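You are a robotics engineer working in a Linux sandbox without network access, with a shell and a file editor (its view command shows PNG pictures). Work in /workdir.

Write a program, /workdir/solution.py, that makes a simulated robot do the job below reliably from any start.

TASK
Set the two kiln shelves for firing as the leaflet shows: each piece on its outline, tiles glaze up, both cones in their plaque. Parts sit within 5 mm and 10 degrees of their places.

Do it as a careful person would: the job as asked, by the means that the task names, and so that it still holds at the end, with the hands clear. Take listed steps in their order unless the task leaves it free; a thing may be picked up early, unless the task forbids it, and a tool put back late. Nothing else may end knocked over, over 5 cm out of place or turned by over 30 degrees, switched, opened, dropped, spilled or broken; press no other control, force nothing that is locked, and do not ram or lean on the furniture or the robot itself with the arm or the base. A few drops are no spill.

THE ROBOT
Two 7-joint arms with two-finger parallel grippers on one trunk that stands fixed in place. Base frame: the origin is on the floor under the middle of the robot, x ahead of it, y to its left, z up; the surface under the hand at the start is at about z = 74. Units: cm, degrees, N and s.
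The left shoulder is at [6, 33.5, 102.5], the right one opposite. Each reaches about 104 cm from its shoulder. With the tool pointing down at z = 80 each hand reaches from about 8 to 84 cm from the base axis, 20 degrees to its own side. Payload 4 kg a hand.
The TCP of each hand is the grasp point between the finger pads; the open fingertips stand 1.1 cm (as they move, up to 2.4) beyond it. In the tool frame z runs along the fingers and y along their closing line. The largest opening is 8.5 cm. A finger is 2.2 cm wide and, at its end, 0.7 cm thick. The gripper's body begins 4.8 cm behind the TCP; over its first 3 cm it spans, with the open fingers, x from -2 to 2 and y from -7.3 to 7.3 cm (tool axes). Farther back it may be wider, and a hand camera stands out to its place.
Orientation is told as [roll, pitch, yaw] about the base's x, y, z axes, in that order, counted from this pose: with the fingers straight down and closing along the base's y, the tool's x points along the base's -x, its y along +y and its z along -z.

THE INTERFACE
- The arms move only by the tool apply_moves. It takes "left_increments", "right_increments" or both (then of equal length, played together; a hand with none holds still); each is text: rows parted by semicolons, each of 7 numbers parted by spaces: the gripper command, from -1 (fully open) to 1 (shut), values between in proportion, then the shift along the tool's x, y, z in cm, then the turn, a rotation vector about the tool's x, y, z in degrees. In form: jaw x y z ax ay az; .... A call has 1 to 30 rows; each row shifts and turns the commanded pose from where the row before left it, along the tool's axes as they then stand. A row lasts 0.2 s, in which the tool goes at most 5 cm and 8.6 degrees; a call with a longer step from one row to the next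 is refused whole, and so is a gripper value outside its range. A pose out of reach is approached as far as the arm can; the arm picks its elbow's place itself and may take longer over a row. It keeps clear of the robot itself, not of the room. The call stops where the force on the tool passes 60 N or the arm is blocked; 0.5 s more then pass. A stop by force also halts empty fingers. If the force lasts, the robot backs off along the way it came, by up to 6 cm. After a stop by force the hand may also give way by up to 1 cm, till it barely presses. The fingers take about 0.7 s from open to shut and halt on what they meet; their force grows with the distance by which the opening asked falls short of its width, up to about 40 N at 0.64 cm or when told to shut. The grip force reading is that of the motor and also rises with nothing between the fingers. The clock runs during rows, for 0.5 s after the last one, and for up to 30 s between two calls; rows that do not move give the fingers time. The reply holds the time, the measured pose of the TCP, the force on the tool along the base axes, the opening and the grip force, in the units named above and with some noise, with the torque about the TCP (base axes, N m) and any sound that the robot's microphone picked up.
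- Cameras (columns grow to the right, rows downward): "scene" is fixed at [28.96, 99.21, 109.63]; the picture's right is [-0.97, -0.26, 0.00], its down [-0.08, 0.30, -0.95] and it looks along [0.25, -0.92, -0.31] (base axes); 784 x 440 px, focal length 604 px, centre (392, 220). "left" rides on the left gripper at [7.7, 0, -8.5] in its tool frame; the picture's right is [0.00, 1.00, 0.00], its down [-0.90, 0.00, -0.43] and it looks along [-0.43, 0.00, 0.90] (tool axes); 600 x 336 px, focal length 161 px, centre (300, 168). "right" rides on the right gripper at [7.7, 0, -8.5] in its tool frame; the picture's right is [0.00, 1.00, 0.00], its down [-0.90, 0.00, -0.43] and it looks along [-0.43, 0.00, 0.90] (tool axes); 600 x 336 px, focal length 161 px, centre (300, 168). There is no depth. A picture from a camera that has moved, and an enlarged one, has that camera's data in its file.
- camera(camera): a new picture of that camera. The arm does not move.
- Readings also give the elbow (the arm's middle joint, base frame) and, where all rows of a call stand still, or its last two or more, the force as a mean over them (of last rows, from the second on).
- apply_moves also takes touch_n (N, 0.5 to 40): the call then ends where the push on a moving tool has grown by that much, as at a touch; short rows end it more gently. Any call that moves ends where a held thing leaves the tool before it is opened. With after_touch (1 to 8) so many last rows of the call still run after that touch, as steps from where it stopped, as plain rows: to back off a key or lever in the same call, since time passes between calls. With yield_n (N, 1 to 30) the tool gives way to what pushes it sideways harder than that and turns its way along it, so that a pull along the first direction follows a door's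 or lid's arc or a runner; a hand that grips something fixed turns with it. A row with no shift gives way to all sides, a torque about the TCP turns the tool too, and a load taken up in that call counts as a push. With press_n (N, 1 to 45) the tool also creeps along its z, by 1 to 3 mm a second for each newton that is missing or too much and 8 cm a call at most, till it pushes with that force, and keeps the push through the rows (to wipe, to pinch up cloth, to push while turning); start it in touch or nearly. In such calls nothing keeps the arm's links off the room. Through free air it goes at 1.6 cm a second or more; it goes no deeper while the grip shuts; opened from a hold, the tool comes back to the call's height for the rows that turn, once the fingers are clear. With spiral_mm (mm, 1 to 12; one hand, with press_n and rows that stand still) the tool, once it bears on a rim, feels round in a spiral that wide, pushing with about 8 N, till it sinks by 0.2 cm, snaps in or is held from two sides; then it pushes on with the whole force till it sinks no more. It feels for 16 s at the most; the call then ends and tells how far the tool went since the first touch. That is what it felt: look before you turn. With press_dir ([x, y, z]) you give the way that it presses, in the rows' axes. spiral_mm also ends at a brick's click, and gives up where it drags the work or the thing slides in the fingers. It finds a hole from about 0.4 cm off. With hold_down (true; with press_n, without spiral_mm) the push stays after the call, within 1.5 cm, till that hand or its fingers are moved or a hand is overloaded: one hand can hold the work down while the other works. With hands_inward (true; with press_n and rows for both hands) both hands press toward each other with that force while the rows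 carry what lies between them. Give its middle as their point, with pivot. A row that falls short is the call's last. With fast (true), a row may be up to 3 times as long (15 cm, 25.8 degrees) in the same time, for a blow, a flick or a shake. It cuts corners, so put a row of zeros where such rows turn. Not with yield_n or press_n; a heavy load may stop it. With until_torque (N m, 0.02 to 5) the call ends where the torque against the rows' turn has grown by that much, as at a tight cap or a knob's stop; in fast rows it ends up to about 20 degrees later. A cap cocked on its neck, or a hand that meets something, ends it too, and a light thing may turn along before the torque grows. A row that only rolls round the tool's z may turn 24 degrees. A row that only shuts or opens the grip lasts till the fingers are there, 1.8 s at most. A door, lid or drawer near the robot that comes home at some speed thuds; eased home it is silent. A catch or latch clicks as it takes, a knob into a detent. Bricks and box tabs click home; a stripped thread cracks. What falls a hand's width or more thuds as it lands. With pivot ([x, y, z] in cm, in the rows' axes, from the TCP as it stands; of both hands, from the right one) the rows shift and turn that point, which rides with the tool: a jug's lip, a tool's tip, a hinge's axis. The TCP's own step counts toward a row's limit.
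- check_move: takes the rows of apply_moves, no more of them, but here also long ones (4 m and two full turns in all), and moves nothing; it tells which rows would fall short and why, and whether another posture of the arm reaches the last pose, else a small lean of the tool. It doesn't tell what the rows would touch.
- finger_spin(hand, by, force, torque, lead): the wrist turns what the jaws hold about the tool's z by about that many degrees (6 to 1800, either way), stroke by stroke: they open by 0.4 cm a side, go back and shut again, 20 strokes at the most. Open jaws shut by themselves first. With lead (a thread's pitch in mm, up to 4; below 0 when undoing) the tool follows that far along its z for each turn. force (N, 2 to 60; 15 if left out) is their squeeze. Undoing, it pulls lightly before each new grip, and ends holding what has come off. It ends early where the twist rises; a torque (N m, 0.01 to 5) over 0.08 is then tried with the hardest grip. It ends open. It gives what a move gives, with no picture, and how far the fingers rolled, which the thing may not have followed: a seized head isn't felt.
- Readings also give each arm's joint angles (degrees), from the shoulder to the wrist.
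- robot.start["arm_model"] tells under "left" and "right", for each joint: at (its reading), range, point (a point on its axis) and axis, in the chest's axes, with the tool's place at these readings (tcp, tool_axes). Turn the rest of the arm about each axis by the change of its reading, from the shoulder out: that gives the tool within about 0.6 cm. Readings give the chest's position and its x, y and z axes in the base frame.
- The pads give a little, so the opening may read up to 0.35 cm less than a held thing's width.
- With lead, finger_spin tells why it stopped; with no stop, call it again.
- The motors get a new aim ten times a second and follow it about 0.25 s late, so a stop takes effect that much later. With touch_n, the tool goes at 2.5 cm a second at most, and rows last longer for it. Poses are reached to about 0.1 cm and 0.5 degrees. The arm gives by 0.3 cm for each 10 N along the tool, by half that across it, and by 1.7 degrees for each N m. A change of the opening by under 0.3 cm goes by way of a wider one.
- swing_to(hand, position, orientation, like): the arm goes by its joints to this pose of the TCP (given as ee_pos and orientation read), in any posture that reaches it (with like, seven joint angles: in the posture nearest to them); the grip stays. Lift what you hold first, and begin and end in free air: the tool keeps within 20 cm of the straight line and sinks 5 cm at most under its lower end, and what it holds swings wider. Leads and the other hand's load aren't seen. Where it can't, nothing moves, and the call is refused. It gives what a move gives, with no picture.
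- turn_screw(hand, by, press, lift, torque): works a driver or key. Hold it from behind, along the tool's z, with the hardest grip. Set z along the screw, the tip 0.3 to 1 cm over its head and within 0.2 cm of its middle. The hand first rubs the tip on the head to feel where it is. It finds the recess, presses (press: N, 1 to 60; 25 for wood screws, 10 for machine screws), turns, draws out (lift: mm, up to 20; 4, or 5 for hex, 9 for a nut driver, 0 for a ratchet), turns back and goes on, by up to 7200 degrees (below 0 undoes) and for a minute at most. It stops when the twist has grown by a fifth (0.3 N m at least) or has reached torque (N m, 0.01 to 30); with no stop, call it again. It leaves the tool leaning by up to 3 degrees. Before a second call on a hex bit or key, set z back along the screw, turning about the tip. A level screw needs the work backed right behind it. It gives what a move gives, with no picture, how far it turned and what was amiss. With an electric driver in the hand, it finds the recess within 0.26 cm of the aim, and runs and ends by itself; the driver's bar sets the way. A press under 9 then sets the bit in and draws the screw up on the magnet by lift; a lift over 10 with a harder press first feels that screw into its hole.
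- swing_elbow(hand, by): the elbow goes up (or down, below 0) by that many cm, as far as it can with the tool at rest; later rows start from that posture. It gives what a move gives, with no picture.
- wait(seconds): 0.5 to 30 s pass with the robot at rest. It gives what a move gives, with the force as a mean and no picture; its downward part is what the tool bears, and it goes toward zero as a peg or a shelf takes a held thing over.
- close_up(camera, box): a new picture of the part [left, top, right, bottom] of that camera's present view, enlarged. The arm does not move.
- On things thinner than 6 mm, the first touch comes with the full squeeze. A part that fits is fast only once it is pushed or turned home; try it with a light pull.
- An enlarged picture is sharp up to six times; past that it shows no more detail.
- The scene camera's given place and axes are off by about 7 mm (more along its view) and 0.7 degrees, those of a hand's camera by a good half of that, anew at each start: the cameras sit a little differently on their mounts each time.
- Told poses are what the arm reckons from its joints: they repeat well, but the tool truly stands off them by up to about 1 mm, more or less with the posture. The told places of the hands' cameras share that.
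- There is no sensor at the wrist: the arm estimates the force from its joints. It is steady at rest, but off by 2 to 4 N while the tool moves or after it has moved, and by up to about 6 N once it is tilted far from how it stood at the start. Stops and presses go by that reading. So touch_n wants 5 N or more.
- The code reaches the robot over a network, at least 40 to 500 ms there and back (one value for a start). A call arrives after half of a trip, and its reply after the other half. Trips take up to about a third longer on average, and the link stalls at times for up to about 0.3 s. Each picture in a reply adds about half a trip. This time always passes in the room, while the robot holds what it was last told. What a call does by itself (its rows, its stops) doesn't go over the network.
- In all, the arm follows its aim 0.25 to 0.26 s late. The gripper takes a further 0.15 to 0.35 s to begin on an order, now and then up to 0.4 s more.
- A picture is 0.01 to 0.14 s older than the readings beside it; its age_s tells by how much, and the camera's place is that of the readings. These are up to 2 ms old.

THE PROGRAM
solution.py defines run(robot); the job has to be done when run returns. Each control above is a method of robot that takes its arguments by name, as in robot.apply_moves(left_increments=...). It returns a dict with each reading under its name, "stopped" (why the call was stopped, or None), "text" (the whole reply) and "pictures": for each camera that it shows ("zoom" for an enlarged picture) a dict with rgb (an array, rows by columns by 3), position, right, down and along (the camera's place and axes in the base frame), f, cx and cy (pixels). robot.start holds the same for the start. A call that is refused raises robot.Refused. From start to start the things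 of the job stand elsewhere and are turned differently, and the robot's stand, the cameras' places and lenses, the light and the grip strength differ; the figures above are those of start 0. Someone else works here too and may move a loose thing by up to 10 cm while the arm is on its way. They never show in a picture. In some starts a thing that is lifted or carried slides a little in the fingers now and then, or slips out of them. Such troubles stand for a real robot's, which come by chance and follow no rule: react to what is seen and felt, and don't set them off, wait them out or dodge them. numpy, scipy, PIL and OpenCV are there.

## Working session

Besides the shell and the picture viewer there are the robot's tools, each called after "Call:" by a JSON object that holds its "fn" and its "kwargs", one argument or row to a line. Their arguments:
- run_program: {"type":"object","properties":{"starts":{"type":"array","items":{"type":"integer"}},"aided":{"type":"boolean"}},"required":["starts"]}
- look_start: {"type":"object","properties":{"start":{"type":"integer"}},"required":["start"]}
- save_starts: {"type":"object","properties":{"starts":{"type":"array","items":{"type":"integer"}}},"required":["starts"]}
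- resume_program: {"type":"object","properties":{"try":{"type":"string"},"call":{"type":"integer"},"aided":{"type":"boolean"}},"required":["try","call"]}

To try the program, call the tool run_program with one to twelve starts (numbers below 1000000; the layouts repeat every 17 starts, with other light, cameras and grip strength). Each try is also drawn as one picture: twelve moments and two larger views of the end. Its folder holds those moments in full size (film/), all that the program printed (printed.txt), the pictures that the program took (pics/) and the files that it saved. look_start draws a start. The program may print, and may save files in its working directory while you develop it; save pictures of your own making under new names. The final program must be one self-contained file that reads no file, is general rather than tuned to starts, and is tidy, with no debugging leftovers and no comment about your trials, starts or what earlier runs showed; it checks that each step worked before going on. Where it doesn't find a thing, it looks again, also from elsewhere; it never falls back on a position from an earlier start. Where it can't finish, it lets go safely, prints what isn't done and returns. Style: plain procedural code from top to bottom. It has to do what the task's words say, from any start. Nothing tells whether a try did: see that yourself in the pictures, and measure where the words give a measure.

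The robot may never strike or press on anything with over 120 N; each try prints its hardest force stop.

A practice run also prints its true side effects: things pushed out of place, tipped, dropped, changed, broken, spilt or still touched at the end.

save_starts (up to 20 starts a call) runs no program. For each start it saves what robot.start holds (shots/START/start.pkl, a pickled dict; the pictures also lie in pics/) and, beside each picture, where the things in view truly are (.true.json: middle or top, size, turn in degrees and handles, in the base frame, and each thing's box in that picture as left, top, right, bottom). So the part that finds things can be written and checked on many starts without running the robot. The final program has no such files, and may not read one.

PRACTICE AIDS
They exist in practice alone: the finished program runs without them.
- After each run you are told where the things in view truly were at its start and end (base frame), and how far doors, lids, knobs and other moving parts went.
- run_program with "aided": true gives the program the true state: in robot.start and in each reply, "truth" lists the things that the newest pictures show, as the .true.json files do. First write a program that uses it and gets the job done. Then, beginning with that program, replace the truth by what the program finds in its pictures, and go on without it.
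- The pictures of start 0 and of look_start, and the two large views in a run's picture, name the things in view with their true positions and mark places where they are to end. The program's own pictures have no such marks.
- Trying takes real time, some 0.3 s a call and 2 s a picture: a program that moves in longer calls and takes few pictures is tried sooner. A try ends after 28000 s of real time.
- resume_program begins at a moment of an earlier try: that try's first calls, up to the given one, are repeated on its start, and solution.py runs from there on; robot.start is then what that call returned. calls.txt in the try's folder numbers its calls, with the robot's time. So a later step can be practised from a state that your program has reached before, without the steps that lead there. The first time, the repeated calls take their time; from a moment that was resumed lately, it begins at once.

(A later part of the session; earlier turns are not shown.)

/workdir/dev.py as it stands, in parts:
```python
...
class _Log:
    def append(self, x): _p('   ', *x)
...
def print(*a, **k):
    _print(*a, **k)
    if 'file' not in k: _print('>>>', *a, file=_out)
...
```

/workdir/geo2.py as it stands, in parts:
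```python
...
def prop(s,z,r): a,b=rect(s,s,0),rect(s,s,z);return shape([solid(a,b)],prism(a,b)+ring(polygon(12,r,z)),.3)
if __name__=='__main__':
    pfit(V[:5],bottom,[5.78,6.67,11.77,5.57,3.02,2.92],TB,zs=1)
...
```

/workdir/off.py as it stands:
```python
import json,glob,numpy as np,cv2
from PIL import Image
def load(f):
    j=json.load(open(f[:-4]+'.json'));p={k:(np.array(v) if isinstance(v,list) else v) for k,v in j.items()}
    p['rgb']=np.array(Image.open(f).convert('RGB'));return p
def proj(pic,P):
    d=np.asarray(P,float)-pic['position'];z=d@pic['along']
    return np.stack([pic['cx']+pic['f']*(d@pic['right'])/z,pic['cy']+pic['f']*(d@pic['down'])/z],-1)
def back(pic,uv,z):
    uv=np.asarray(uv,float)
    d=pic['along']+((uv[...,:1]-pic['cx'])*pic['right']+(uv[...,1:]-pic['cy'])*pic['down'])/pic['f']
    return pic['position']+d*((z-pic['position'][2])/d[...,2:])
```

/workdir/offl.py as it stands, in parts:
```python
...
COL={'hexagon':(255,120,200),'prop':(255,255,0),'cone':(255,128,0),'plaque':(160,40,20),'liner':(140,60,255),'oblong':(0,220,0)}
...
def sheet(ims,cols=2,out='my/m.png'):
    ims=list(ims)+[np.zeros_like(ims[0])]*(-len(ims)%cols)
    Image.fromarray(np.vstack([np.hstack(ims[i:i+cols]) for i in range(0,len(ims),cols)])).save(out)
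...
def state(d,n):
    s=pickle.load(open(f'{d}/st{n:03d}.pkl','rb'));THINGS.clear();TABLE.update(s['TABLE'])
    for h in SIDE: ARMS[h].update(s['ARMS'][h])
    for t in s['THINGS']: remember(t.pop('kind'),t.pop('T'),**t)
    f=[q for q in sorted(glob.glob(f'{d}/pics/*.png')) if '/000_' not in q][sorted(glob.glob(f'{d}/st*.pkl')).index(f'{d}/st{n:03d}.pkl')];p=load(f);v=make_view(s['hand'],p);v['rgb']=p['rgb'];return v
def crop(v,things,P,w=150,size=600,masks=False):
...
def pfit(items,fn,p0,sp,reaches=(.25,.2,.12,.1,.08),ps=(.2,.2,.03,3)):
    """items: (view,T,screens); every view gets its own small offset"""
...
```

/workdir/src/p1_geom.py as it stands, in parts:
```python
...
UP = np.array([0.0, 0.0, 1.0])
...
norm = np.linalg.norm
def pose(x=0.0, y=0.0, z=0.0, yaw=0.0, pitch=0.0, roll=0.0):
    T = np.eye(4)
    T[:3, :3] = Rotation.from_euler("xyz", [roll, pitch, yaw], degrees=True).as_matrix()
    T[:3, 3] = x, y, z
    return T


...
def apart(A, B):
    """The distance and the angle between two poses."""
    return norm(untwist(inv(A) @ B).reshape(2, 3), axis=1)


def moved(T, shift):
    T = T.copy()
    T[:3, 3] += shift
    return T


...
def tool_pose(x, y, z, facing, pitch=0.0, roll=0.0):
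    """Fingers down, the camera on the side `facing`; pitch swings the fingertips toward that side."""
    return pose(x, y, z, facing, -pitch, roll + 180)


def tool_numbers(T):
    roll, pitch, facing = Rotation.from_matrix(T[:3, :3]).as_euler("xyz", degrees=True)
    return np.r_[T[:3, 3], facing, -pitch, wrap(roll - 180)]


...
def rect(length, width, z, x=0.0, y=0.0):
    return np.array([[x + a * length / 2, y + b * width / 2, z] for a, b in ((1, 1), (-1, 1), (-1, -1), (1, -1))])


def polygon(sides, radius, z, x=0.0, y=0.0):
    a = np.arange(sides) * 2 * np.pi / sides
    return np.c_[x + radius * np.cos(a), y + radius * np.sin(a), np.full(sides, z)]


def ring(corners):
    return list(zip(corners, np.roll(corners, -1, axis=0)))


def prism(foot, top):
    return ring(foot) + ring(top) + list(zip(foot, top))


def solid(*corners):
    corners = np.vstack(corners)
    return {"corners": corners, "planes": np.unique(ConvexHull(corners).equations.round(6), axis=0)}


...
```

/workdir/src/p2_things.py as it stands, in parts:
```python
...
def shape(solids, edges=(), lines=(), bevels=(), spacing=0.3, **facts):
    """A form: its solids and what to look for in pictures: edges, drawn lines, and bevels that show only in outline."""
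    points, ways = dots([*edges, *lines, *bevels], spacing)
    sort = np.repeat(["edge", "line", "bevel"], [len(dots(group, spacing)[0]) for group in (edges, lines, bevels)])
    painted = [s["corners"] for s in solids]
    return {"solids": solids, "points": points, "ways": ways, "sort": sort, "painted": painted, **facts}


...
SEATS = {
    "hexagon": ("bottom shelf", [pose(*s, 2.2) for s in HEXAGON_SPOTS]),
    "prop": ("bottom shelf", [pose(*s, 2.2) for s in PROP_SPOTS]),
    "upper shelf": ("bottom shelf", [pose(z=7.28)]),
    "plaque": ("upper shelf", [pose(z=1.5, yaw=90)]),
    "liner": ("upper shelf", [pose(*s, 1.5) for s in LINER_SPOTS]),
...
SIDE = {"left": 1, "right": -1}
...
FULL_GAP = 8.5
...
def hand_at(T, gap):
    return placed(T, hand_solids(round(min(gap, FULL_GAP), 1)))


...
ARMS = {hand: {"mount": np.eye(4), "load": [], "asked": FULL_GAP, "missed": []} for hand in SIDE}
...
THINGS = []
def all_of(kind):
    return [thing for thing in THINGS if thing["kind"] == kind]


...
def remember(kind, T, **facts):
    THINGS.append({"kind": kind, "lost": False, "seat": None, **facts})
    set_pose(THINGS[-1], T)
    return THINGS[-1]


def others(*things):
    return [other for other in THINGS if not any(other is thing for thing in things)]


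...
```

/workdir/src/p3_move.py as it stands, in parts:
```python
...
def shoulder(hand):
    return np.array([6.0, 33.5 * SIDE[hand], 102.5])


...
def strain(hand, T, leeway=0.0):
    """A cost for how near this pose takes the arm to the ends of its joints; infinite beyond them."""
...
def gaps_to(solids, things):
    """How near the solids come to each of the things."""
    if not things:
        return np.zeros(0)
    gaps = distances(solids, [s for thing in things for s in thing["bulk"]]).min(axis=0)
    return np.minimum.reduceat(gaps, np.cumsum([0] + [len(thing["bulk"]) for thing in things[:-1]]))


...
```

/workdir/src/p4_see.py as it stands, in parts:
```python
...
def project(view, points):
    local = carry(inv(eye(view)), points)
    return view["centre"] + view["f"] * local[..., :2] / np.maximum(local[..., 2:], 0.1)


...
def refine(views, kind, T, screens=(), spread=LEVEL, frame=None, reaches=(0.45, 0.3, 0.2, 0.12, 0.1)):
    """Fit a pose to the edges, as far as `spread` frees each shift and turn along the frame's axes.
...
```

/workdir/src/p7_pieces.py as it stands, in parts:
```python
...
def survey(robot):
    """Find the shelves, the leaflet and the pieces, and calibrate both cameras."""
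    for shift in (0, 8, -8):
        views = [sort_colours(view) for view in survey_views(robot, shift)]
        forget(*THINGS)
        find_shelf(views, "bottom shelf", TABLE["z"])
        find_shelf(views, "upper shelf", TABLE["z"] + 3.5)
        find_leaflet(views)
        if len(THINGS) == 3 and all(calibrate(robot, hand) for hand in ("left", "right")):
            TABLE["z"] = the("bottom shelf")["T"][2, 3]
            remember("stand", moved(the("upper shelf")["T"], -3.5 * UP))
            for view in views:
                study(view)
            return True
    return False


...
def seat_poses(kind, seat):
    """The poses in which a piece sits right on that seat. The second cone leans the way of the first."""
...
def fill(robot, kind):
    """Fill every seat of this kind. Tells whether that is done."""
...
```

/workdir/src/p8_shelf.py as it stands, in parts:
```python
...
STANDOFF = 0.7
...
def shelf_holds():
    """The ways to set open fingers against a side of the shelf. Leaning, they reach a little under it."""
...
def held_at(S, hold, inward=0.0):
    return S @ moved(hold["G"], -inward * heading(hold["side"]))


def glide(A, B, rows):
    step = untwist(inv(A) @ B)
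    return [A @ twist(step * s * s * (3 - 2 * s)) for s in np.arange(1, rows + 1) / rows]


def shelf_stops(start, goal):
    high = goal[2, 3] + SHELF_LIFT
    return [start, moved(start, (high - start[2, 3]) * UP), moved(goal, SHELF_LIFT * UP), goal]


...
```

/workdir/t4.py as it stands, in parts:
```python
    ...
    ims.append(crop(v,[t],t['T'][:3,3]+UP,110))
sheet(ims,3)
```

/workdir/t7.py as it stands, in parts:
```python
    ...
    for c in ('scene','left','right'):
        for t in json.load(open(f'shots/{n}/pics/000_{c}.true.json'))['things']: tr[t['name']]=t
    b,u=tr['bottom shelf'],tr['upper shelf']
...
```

View /workdir/my/m.png

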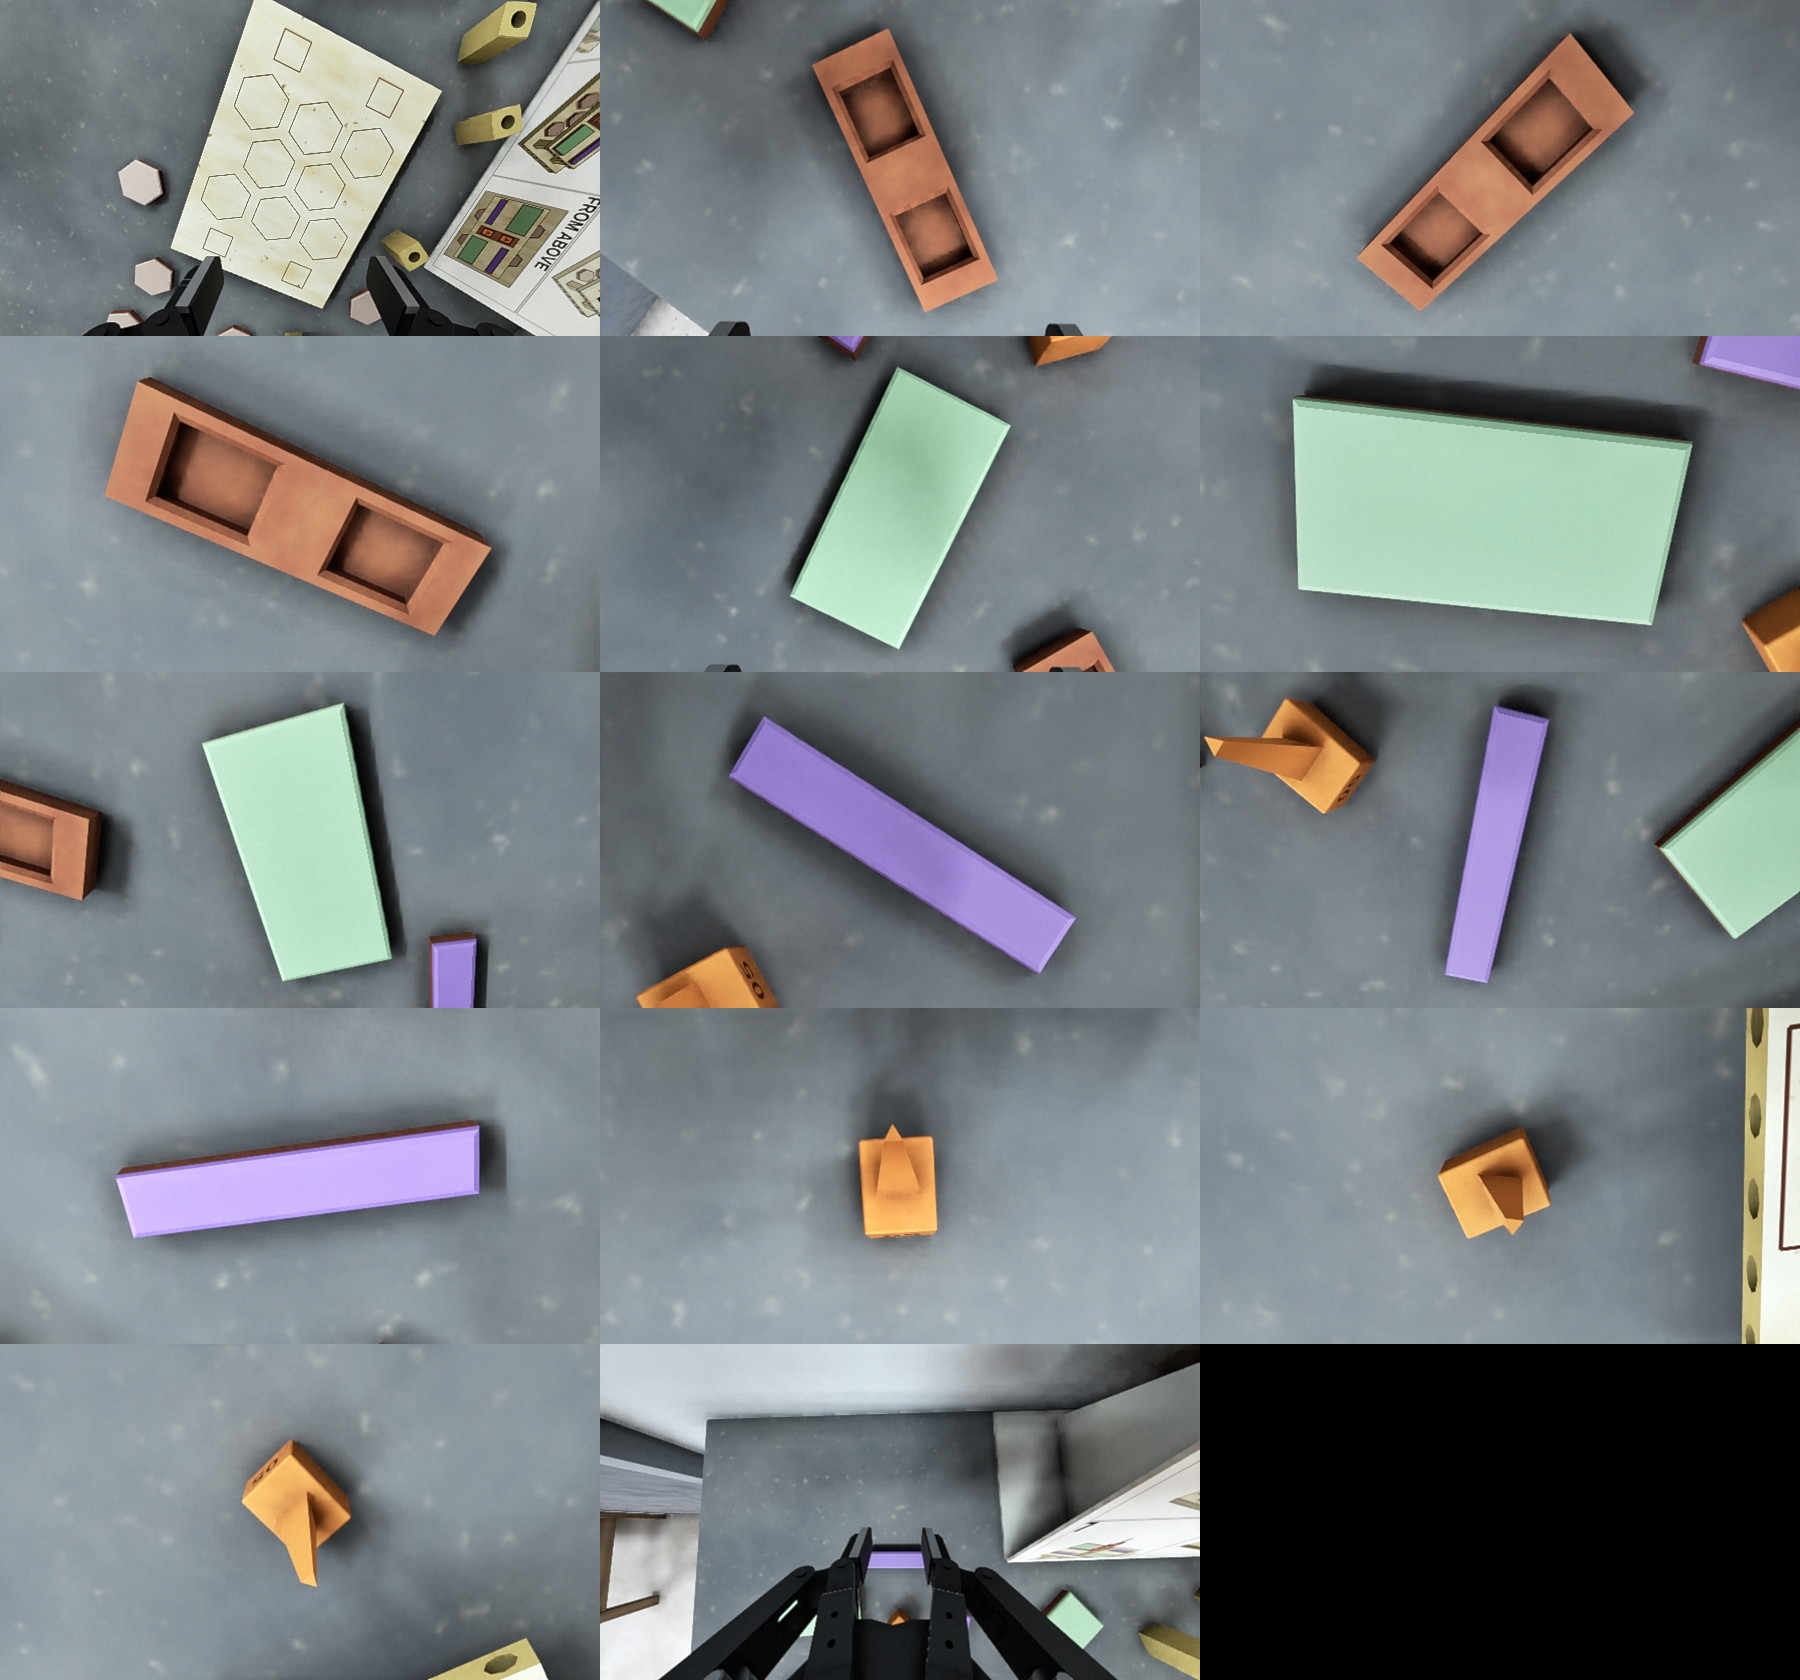

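```bash
cd /workdir; python3 - <<'E'
s=open('offl.py').read()
s=s.replace("""[sorted(glob.glob(f'{d}/st*.pkl')).index(f'{d}/st{n:03d}.pkl')];""","""[sorted(glob.glob(f'{d}/st*.pkl')).index(f'{d}/st{n:03d}.pkl')-len(glob.glob(f'{d}/st*.pkl'))];""")
open('offl.py','w').write(s)
E
ls runs/014_start0/*.pkl | xargs -n1 basename | tr '\n' ' '; cat > t8.py <<'E'
from offl import *
d='runs/014_start0'
def items_for(kind,ns):
    out=[]
    for n in ns:
        v=state(d,n);t=min(all_of(kind),key=lambda t:norm(project(v,t['T'][:3,3])-[300,168]))
        T,s=refine([v],kind,t['T']);out.append((v,T,[]))
    return out
def plaque(L,W,H,s1,s2,ol,ow,il,iw,iz):
    P=rect(L,W,0),rect(L,W,H)
    return shape([solid(rect(L,W,0),rect(L,W,iz-.01))],prism(*P)[4:8]+[e for x in(s1,-s2) for e in ring(rect(ol,ow,H,x))+ring(rect(il,iw,iz,x))])
def tile(fl,fw,rl,rw,rz,tl,tw,tz):
    f,r,t=rect(fl,fw,0),rect(rl,rw,rz),rect(tl,tw,tz)
    return shape([solid(f,r,t)],ring(f)+ring(r)+ring(t))
def cone(L,W,H,r0,x0,r1,x1,z1):
    B=rect(L,W,0),rect(L,W,H);S=polygon(3,r0,H,x0),polygon(3,r1,z1,x1)
    return shape([solid(*B),solid(*S)],prism(*B)+prism(*S))
ns=sorted(int(f[-7:-4]) for f in glob.glob(d+'/st*.pkl'))
R=(.1,.08,.06,.04,.04)
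it=items_for('plaque',ns[0:3]);pfit(it,plaque,(11.2,3.4,1.2,2.8,2.8,3.5,2.9,3.0,2.4,.9),(.3,.3,.03,.2,.2,.3,.3,.3,.3,.2),R,(.1,.1,.02,1))
it=items_for('oblong',ns[3:6]);pfit(it,tile,(10.1,5,10.16,5.08,.75,9.9,4.8,1),(.2,.2,.2,.2,.1,.2,.2,.02),R,(.1,.1,.02,1))
it=items_for('liner',ns[6:9]);pfit(it,tile,(10.1,1.85,10.16,1.9,.75,9.9,1.6,1),(.2,.2,.2,.2,.1,.2,.2,.02),R,(.1,.1,.02,1))
it=items_for('cone',ns[9:12]);pfit(it,cone,(2.8,2.2,1.8,.8,.1,.26,.63,6.2),(.2,.2,.2,.2,.2,.2,.2,.1),R,(.1,.1,.02,1))
E
python3 t8.py
```

```text
st003.pkl st005.pkl st007.pkl st009.pkl st011.pkl st013.pkl st015.pkl st017.pkl st019.pkl st021.pkl st023.pkl st025.pkl st027.pkl plaque [11.192  3.412  1.197  2.795  2.793  3.338  2.743  2.932  2.339  0.979] med 0.003 
 [[-0.0, 0.0, -0.0, 0.01], [0.0, -0.01, 0.0, -0.01], [-0.0, 0.0, 0.0, -0.0]]
tile [10.103  5.037 10.145  5.046  0.736  9.997  4.788  1.001] med 0.008 
 [[0.01, -0.02, -0.0, -0.0], [-0.0, 0.02, 0.0, -0.02], [0.0, 0.03, -0.0, -0.0]]
tile [10.1    1.829 10.118  1.868  0.756 10.018  1.805  1.   ] med 0.005 
 [[0.01, -0.01, -0.0, 0.01], [-0.02, -0.0, 0.0, 0.02], [-0.02, -0.02, 0.0, -0.0]]
cone [2.757 2.159 1.919 0.77  0.114 0.264 0.596 6.168] med 0.009 
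 [[-0.02, 0.0, -0.0, -0.02], [0.02, 0.03, -0.0, 0.2], [-0.02, 0.03, -0.0, 0.03]]
```

```bash
cd /workdir; cat > t9.py <<'E'
from offl import *
import matplotlib; matplotlib.use('Agg'); import matplotlib.pyplot as plt
for h,a in ARMS.items(): a['aim']=a['at']=tool_pose(34,58*SIDE[h],98,0)
def setup(n):
    THINGS.clear();tr={}
    for c in ('scene','left','right'):
        for t in json.load(open(f'shots/{n}/pics/000_{c}.true.json'))['things']: tr[t['name']]=t
    b,u=tr['bottom shelf'],tr['upper shelf']
    B=remember('bottom shelf',pose(*b['centre'][:2],74,b['yaw']));U=remember('upper shelf',pose(*u['centre'][:2],77.5,u['yaw']))
    remember('stand',moved(U['T'],-3.5*UP));remember('leaflet',pose(80,0,74))
    for k in('hexagon','prop'):
        for i,S in enumerate(SEATS[k][1]): remember(k,B['T']@S,seat=i)
    return U
if __name__=='__main__':
  fig,ax=plt.subplots(2,3,figsize=(15,10))
  for n,a in zip((1,3,12,7,16,2),ax.flat):
    shelf=setup(n);things=others(shelf)
    for t in THINGS:
        if t['kind']=='leaflet':continue
        c=t['solids'][0]['corners'];c=c[ConvexHull(c[:,:2]).vertices];a.fill(-c[:,1],c[:,0],fill=False)
    a.plot([-33.5,33.5],[6,6],'o');a.set_aspect(1);a.set_title(n)
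    if n not in(1,3,12):continue
    for g, goal in enumerate(seat_poses("upper shelf", 0)):
        stops = shelf_stops(shelf["T"], goal)
        route = [*stops[:2], *glide(*stops[1:3], 8), goal]
        print(n,'goal',g,'turn',round(apart(shelf['T'],goal)[1]))
        if apart(shelf['T'],goal)[1]>130: continue
        for hand,hold in product(SIDE,shelf_holds()):
            nn=tool_numbers(hold['G'])
            if abs(abs(nn[4])-12)>1 or nn[2]>-0.6: continue
            st=[strain(hand, held_at(S, hold)) for S in route]
            spots = [held_at(shelf["T"], hold, -STANDOFF), *(held_at(S, hold) for S in route)]
            gp=np.array([gaps_to(hand_at(T, FULL_GAP), things) for T in spots])
            print('  ',hand,hold['side'],'cam','in' if nn[4]>0 else 'out',np.round(st,0)[[0,3,6,9,10]],[(round(gp[i].min(),1),things[gp[i].argmin()]['kind'][:6]) for i in(0,1,-1)])
  plt.tight_layout();plt.savefig('my/m.png',dpi=70)
E
python3 t9.py 2>&1 | sed 's/np.float64//g'
```

```text
Traceback (most recent call last):
  File "/workdir/t9.py", line 2, in <module>
    import matplotlib; matplotlib.use('Agg'); import matplotlib.pyplot as plt
    ^^^^^^^^^^^^^^^^^
ModuleNotFoundError: No module named 'matplotlib'
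```

```bash
cd /workdir; python3 - <<'E'
s=open('t9.py').read()
s=s.replace("import matplotlib; matplotlib.use('Agg'); import matplotlib.pyplot as plt\n","")
s=s.replace("  fig,ax=plt.subplots(2,3,figsize=(15,10))\n  for n,a in zip((1,3,12,7,16,2),ax.flat):","  ims=[]\n  for n in (1,3,12,7,16,2):")
s=s.replace("""    for t in THINGS:
        if t['kind']=='leaflet':continue
        c=t['solids'][0]['corners'];c=c[ConvexHull(c[:,:2]).vertices];a.fill(-c[:,1],c[:,0],fill=False)
    a.plot([-33.5,33.5],[6,6],'o');a.set_aspect(1);a.set_title(n)
""","    ims.append(topview(title=str(n)))\n")
s=s.replace("  plt.tight_layout();plt.savefig('my/m.png',dpi=70)","  sheet(ims,3)")
open('t9.py','w').write(s)
open('offl.py','a').write('''def topview(extra=(),title='',k=4):
    im=np.full((100*k,130*k,3),255,np.uint8);px=lambda c:np.int32(np.c_[(65-c[:,1])*k,(100-c[:,0])*k])
    for t in THINGS:
        for s in t['solids']: cv2.polylines(im,[cv2.convexHull(px(s['corners']))],True,{**COL,'prop':(160,160,0)}.get(t['kind'],(0,0,0)),1,cv2.LINE_AA)
    for s in extra: cv2.polylines(im,[cv2.convexHull(px(s['corners']))],True,(0,0,255),1,cv2.LINE_AA)
    for h in SIDE: cv2.circle(im,tuple(px(shoulder(h)[None])[0]),5,(0,0,0))
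    cv2.putText(im,title,(10,25),0,.8,(0,0,0));im[-1]=0;im[:,-1]=0;return im
''')
E
python3 t9.py 2>&1 | sed 's/np.float64//g'
```

```text
1 goal 0 turn 119
   left 0 cam in [ 4. inf inf  2.  2.] [((0.0), 'bottom'), ((0.0), 'bottom'), ((0.5), 'prop')]
   left 0 cam out [ 0.  3. inf  1.  1.] [((0.0), 'bottom'), ((0.0), 'bottom'), ((0.5), 'prop')]
   left 90 cam in [5. 3. 0. 0. 0.] [((1.8), 'stand'), ((1.1), 'stand'), ((1.7), 'hexago')]
   left 90 cam out [ 0.  0.  2. inf inf] [((1.8), 'stand'), ((1.1), 'stand'), ((1.7), 'hexago')]
   left 180 cam in [3. 2. 1. 7. 7.] [((5.5), 'stand'), ((4.8), 'stand'), ((0.5), 'prop')]
   left 180 cam out [2. 3. 1. 5. 5.] [((5.5), 'stand'), ((4.8), 'stand'), ((0.5), 'prop')]
   left 270 cam in [ 4.  1.  9. inf inf] [((1.8), 'stand'), ((1.1), 'stand'), ((1.7), 'hexago')]
   left 270 cam out [ 4.  1.  4. inf inf] [((1.8), 'stand'), ((1.1), 'stand'), ((1.7), 'hexago')]
   right 0 cam in [ 1.  6. inf inf inf] [((0.0), 'bottom'), ((0.0), 'bottom'), ((0.5), 'prop')]
   right 0 cam out [ 1.  4. inf inf inf] [((0.0), 'bottom'), ((0.0), 'bottom'), ((0.5), 'prop')]
   right 90 cam in [inf inf  3.  1.  1.] [((1.8), 'stand'), ((1.1), 'stand'), ((1.7), 'hexago')]
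   right 90 cam out [inf inf  0.  1.  1.] [((1.8), 'stand'), ((1.1), 'stand'), ((1.7), 'hexago')]
   right 180 cam in [inf inf  0.  1.  2.] [((5.5), 'stand'), ((4.8), 'stand'), ((0.5), 'prop')]
   right 180 cam out [inf inf  4.  2.  4.] [((5.5), 'stand'), ((4.8), 'stand'), ((0.5), 'prop')]
   right 270 cam in [0. 0. 1. 3. 3.] [((1.8), 'stand'), ((1.1), 'stand'), ((1.7), 'hexago')]
   right 270 cam out [ 4. inf  1.  0.  0.] [((1.8), 'stand'), ((1.1), 'stand'), ((1.7), 'hexago')]
1 goal 1 turn 61
   left 0 cam in [4. 4. 5. 7. 7.] [((0.0), 'bottom'), ((0.0), 'bottom'), ((0.5), 'prop')]
   left 0 cam out [0. 0. 2. 5. 5.] [((0.0), 'bottom'), ((0.0), 'bottom'), ((0.5), 'prop')]
   left 90 cam in [ 5.  5. inf inf inf] [((1.8), 'stand'), ((1.1), 'stand'), ((1.7), 'hexago')]
   left 90 cam out [ 0.  0. inf inf inf] [((1.8), 'stand'), ((1.1), 'stand'), ((1.7), 'hexago')]
   left 180 cam in [3. 1. 1. 2. 2.] [((5.5), 'stand'), ((4.8), 'stand'), ((0.5), 'prop')]
   left 180 cam out [2. 1. 1. 1. 1.] [((5.5), 'stand'), ((4.8), 'stand'), ((0.5), 'prop')]
   left 270 cam in [4. 0. 0. 0. 0.] [((1.8), 'stand'), ((1.1), 'stand'), ((1.7), 'hexago')]
   left 270 cam out [ 4.  2.  4. inf inf] [((1.8), 'stand'), ((1.1), 'stand'), ((1.7), 'hexago')]
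   right 0 cam in [1. 1. 0. 1. 2.] [((0.0), 'bottom'), ((0.0), 'bottom'), ((0.5), 'prop')]
   right 0 cam out [1. 1. 2. 2. 4.] [((0.0), 'bottom'), ((0.0), 'bottom'), ((0.5), 'prop')]
   right 90 cam in [inf inf  5.  3.  3.] [((1.8), 'stand'), ((1.1), 'stand'), ((1.7), 'hexago')]
   right 90 cam out [inf inf  2.  0.  0.] [((1.8), 'stand'), ((1.1), 'stand'), ((1.7), 'hexago')]
   right 180 cam in [inf inf inf inf inf] [((5.5), 'stand'), ((4.8), 'stand'), ((0.5), 'prop')]
   right 180 cam out [inf inf inf inf inf] [((5.5), 'stand'), ((4.8), 'stand'), ((0.5), 'prop')]
   right 270 cam in [0. 0. 1. 1. 1.] [((1.8), 'stand'), ((1.1), 'stand'), ((1.7), 'hexago')]
   right 270 cam out [4. 3. 2. 1. 1.] [((1.8), 'stand'), ((1.1), 'stand'), ((1.7), 'hexago')]
3 goal 0 turn 141
3 goal 1 turn 39
   left 0 cam in [3. 3. 3. 3. 3.] [((0.0), 'prop'), ((0.0), 'prop'), ((0.5), 'prop')]
   left 0 cam out [0. 0. 0. 0. 0.] [((0.0), 'prop'), ((0.0), 'prop'), ((0.5), 'prop')]
   left 90 cam in [inf inf inf inf inf] [((1.8), 'stand'), ((1.1), 'stand'), ((1.7), 'hexago')]
   left 90 cam out [ 0.  0.  1. inf  5.] [((1.8), 'stand'), ((1.1), 'stand'), ((1.7), 'hexago')]
   left 180 cam in [2. 2. 2. 2. 2.] [((5.5), 'stand'), ((4.8), 'stand'), ((0.5), 'prop')]
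   left 180 cam out [0. 0. 0. 1. 0.] [((5.5), 'stand'), ((4.8), 'stand'), ((0.5), 'prop')]
   left 270 cam in [inf  1.  0.  0.  1.] [((1.8), 'stand'), ((1.1), 'stand'), ((1.7), 'hexago')]
   left 270 cam out [inf  5.  5. inf inf] [((1.8), 'stand'), ((1.1), 'stand'), ((1.7), 'hexago')]
   right 0 cam in [ 0.  0.  1.  9. inf] [((0.0), 'prop'), ((0.0), 'prop'), ((0.5), 'prop')]
   right 0 cam out [ 2.  2.  3. 11. inf] [((0.0), 'prop'), ((0.0), 'prop'), ((0.5), 'prop')]
   right 90 cam in [inf inf  3.  3.  3.] [((1.8), 'stand'), ((1.1), 'stand'), ((1.7), 'hexago')]
   right 90 cam out [inf inf  0.  0.  0.] [((1.8), 'stand'), ((1.1), 'stand'), ((1.7), 'hexago')]
   right 180 cam in [inf inf inf inf inf] [((5.5), 'stand'), ((4.8), 'stand'), ((0.5), 'prop')]
   right 180 cam out [inf inf inf  0.  0.] [((5.5), 'stand'), ((4.8), 'stand'), ((0.5), 'prop')]
   right 270 cam in [0. 0. 1. 2. 2.] [((1.8), 'stand'), ((1.1), 'stand'), ((1.7), 'hexago')]
   right 270 cam out [2. 2. 1. 1. 1.] [((1.8), 'stand'), ((1.1), 'stand'), ((1.7), 'hexago')]
12 goal 0 turn 120
   left 0 cam in [ 4.  9. inf inf inf] [((3.3), 'bottom'), ((4.0), 'bottom'), ((0.5), 'prop')]
   left 0 cam out [ 0.  4. inf inf inf] [((2.5), 'prop'), ((2.5), 'prop'), ((0.5), 'prop')]
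   left 90 cam in [inf  4.  1.  0.  0.] [((1.8), 'stand'), ((1.1), 'stand'), ((1.7), 'hexago')]
   left 90 cam out [ 0.  0.  2. inf inf] [((1.8), 'stand'), ((1.1), 'stand'), ((1.7), 'hexago')]
   left 180 cam in [ 2.  1.  0. inf inf] [((5.5), 'stand'), ((4.8), 'stand'), ((0.5), 'prop')]
   left 180 cam out [ 0.  1.  2. inf inf] [((5.5), 'stand'), ((4.8), 'stand'), ((0.5), 'prop')]
   left 270 cam in [ 4.  1. inf inf inf] [((1.8), 'stand'), ((1.1), 'stand'), ((1.7), 'hexago')]
   left 270 cam out [ 6.  1. inf inf inf] [((1.8), 'stand'), ((1.1), 'stand'), ((1.7), 'hexago')]
   right 0 cam in [ 1.  1. inf inf inf] [((3.3), 'bottom'), ((4.0), 'bottom'), ((0.5), 'prop')]
   right 0 cam out [2. 1. 2. 0. 0.] [((2.5), 'prop'), ((2.5), 'prop'), ((0.5), 'prop')]
   right 90 cam in [inf inf  4.  2.  2.] [((1.8), 'stand'), ((1.1), 'stand'), ((1.7), 'hexago')]
   right 90 cam out [inf inf  0.  1.  1.] [((1.8), 'stand'), ((1.1), 'stand'), ((1.7), 'hexago')]
   right 180 cam in [inf inf  1.  7. inf] [((5.5), 'stand'), ((4.8), 'stand'), ((0.5), 'prop')]
   right 180 cam out [inf inf  2.  9. inf] [((5.5), 'stand'), ((4.8), 'stand'), ((0.5), 'prop')]
   right 270 cam in [0. 0. 1. 3. 3.] [((1.8), 'stand'), ((1.1), 'stand'), ((1.7), 'hexago')]
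   right 270 cam out [2. 4. 1. 0. 0.] [((1.8), 'stand'), ((1.1), 'stand'), ((1.7), 'hexago')]
12 goal 1 turn 60
   left 0 cam in [ 4.  3.  6. inf inf] [((3.3), 'bottom'), ((4.0), 'bottom'), ((0.5), 'prop')]
   left 0 cam out [ 0.  0.  4. inf inf] [((2.5), 'prop'), ((2.5), 'prop'), ((0.5), 'prop')]
   left 90 cam in [inf inf inf inf inf] [((1.8), 'stand'), ((1.1), 'stand'), ((1.7), 'hexago')]
   left 90 cam out [ 0.  0. inf inf inf] [((1.8), 'stand'), ((1.1), 'stand'), ((1.7), 'hexago')]
   left 180 cam in [ 2.  2.  2. inf inf] [((5.5), 'stand'), ((4.8), 'stand'), ((0.5), 'prop')]
   left 180 cam out [ 0.  1.  1. inf inf] [((5.5), 'stand'), ((4.8), 'stand'), ((0.5), 'prop')]
   left 270 cam in [4. 0. 0. 0. 0.] [((1.8), 'stand'), ((1.1), 'stand'), ((1.7), 'hexago')]
   left 270 cam out [ 6.  4. inf inf inf] [((1.8), 'stand'), ((1.1), 'stand'), ((1.7), 'hexago')]
   right 0 cam in [ 1.  0.  2.  7. inf] [((3.3), 'bottom'), ((4.0), 'bottom'), ((0.5), 'prop')]
   right 0 cam out [ 2.  2.  4.  9. inf] [((2.5), 'prop'), ((2.5), 'prop'), ((0.5), 'prop')]
   right 90 cam in [inf  8.  3.  3.  3.] [((1.8), 'stand'), ((1.1), 'stand'), ((1.7), 'hexago')]
   right 90 cam out [inf  5.  0.  0.  0.] [((1.8), 'stand'), ((1.1), 'stand'), ((1.7), 'hexago')]
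   right 180 cam in [inf inf inf inf inf] [((5.5), 'stand'), ((4.8), 'stand'), ((0.5), 'prop')]
   right 180 cam out [inf inf  3.  0.  0.] [((5.5), 'stand'), ((4.8), 'stand'), ((0.5), 'prop')]
   right 270 cam in [0. 1. 1. 2. 2.] [((1.8), 'stand'), ((1.1), 'stand'), ((1.7), 'hexago')]
   right 270 cam out [2. 2. 1. 1. 1.] [((1.8), 'stand'), ((1.1), 'stand'), ((1.7), 'hexago')]
```

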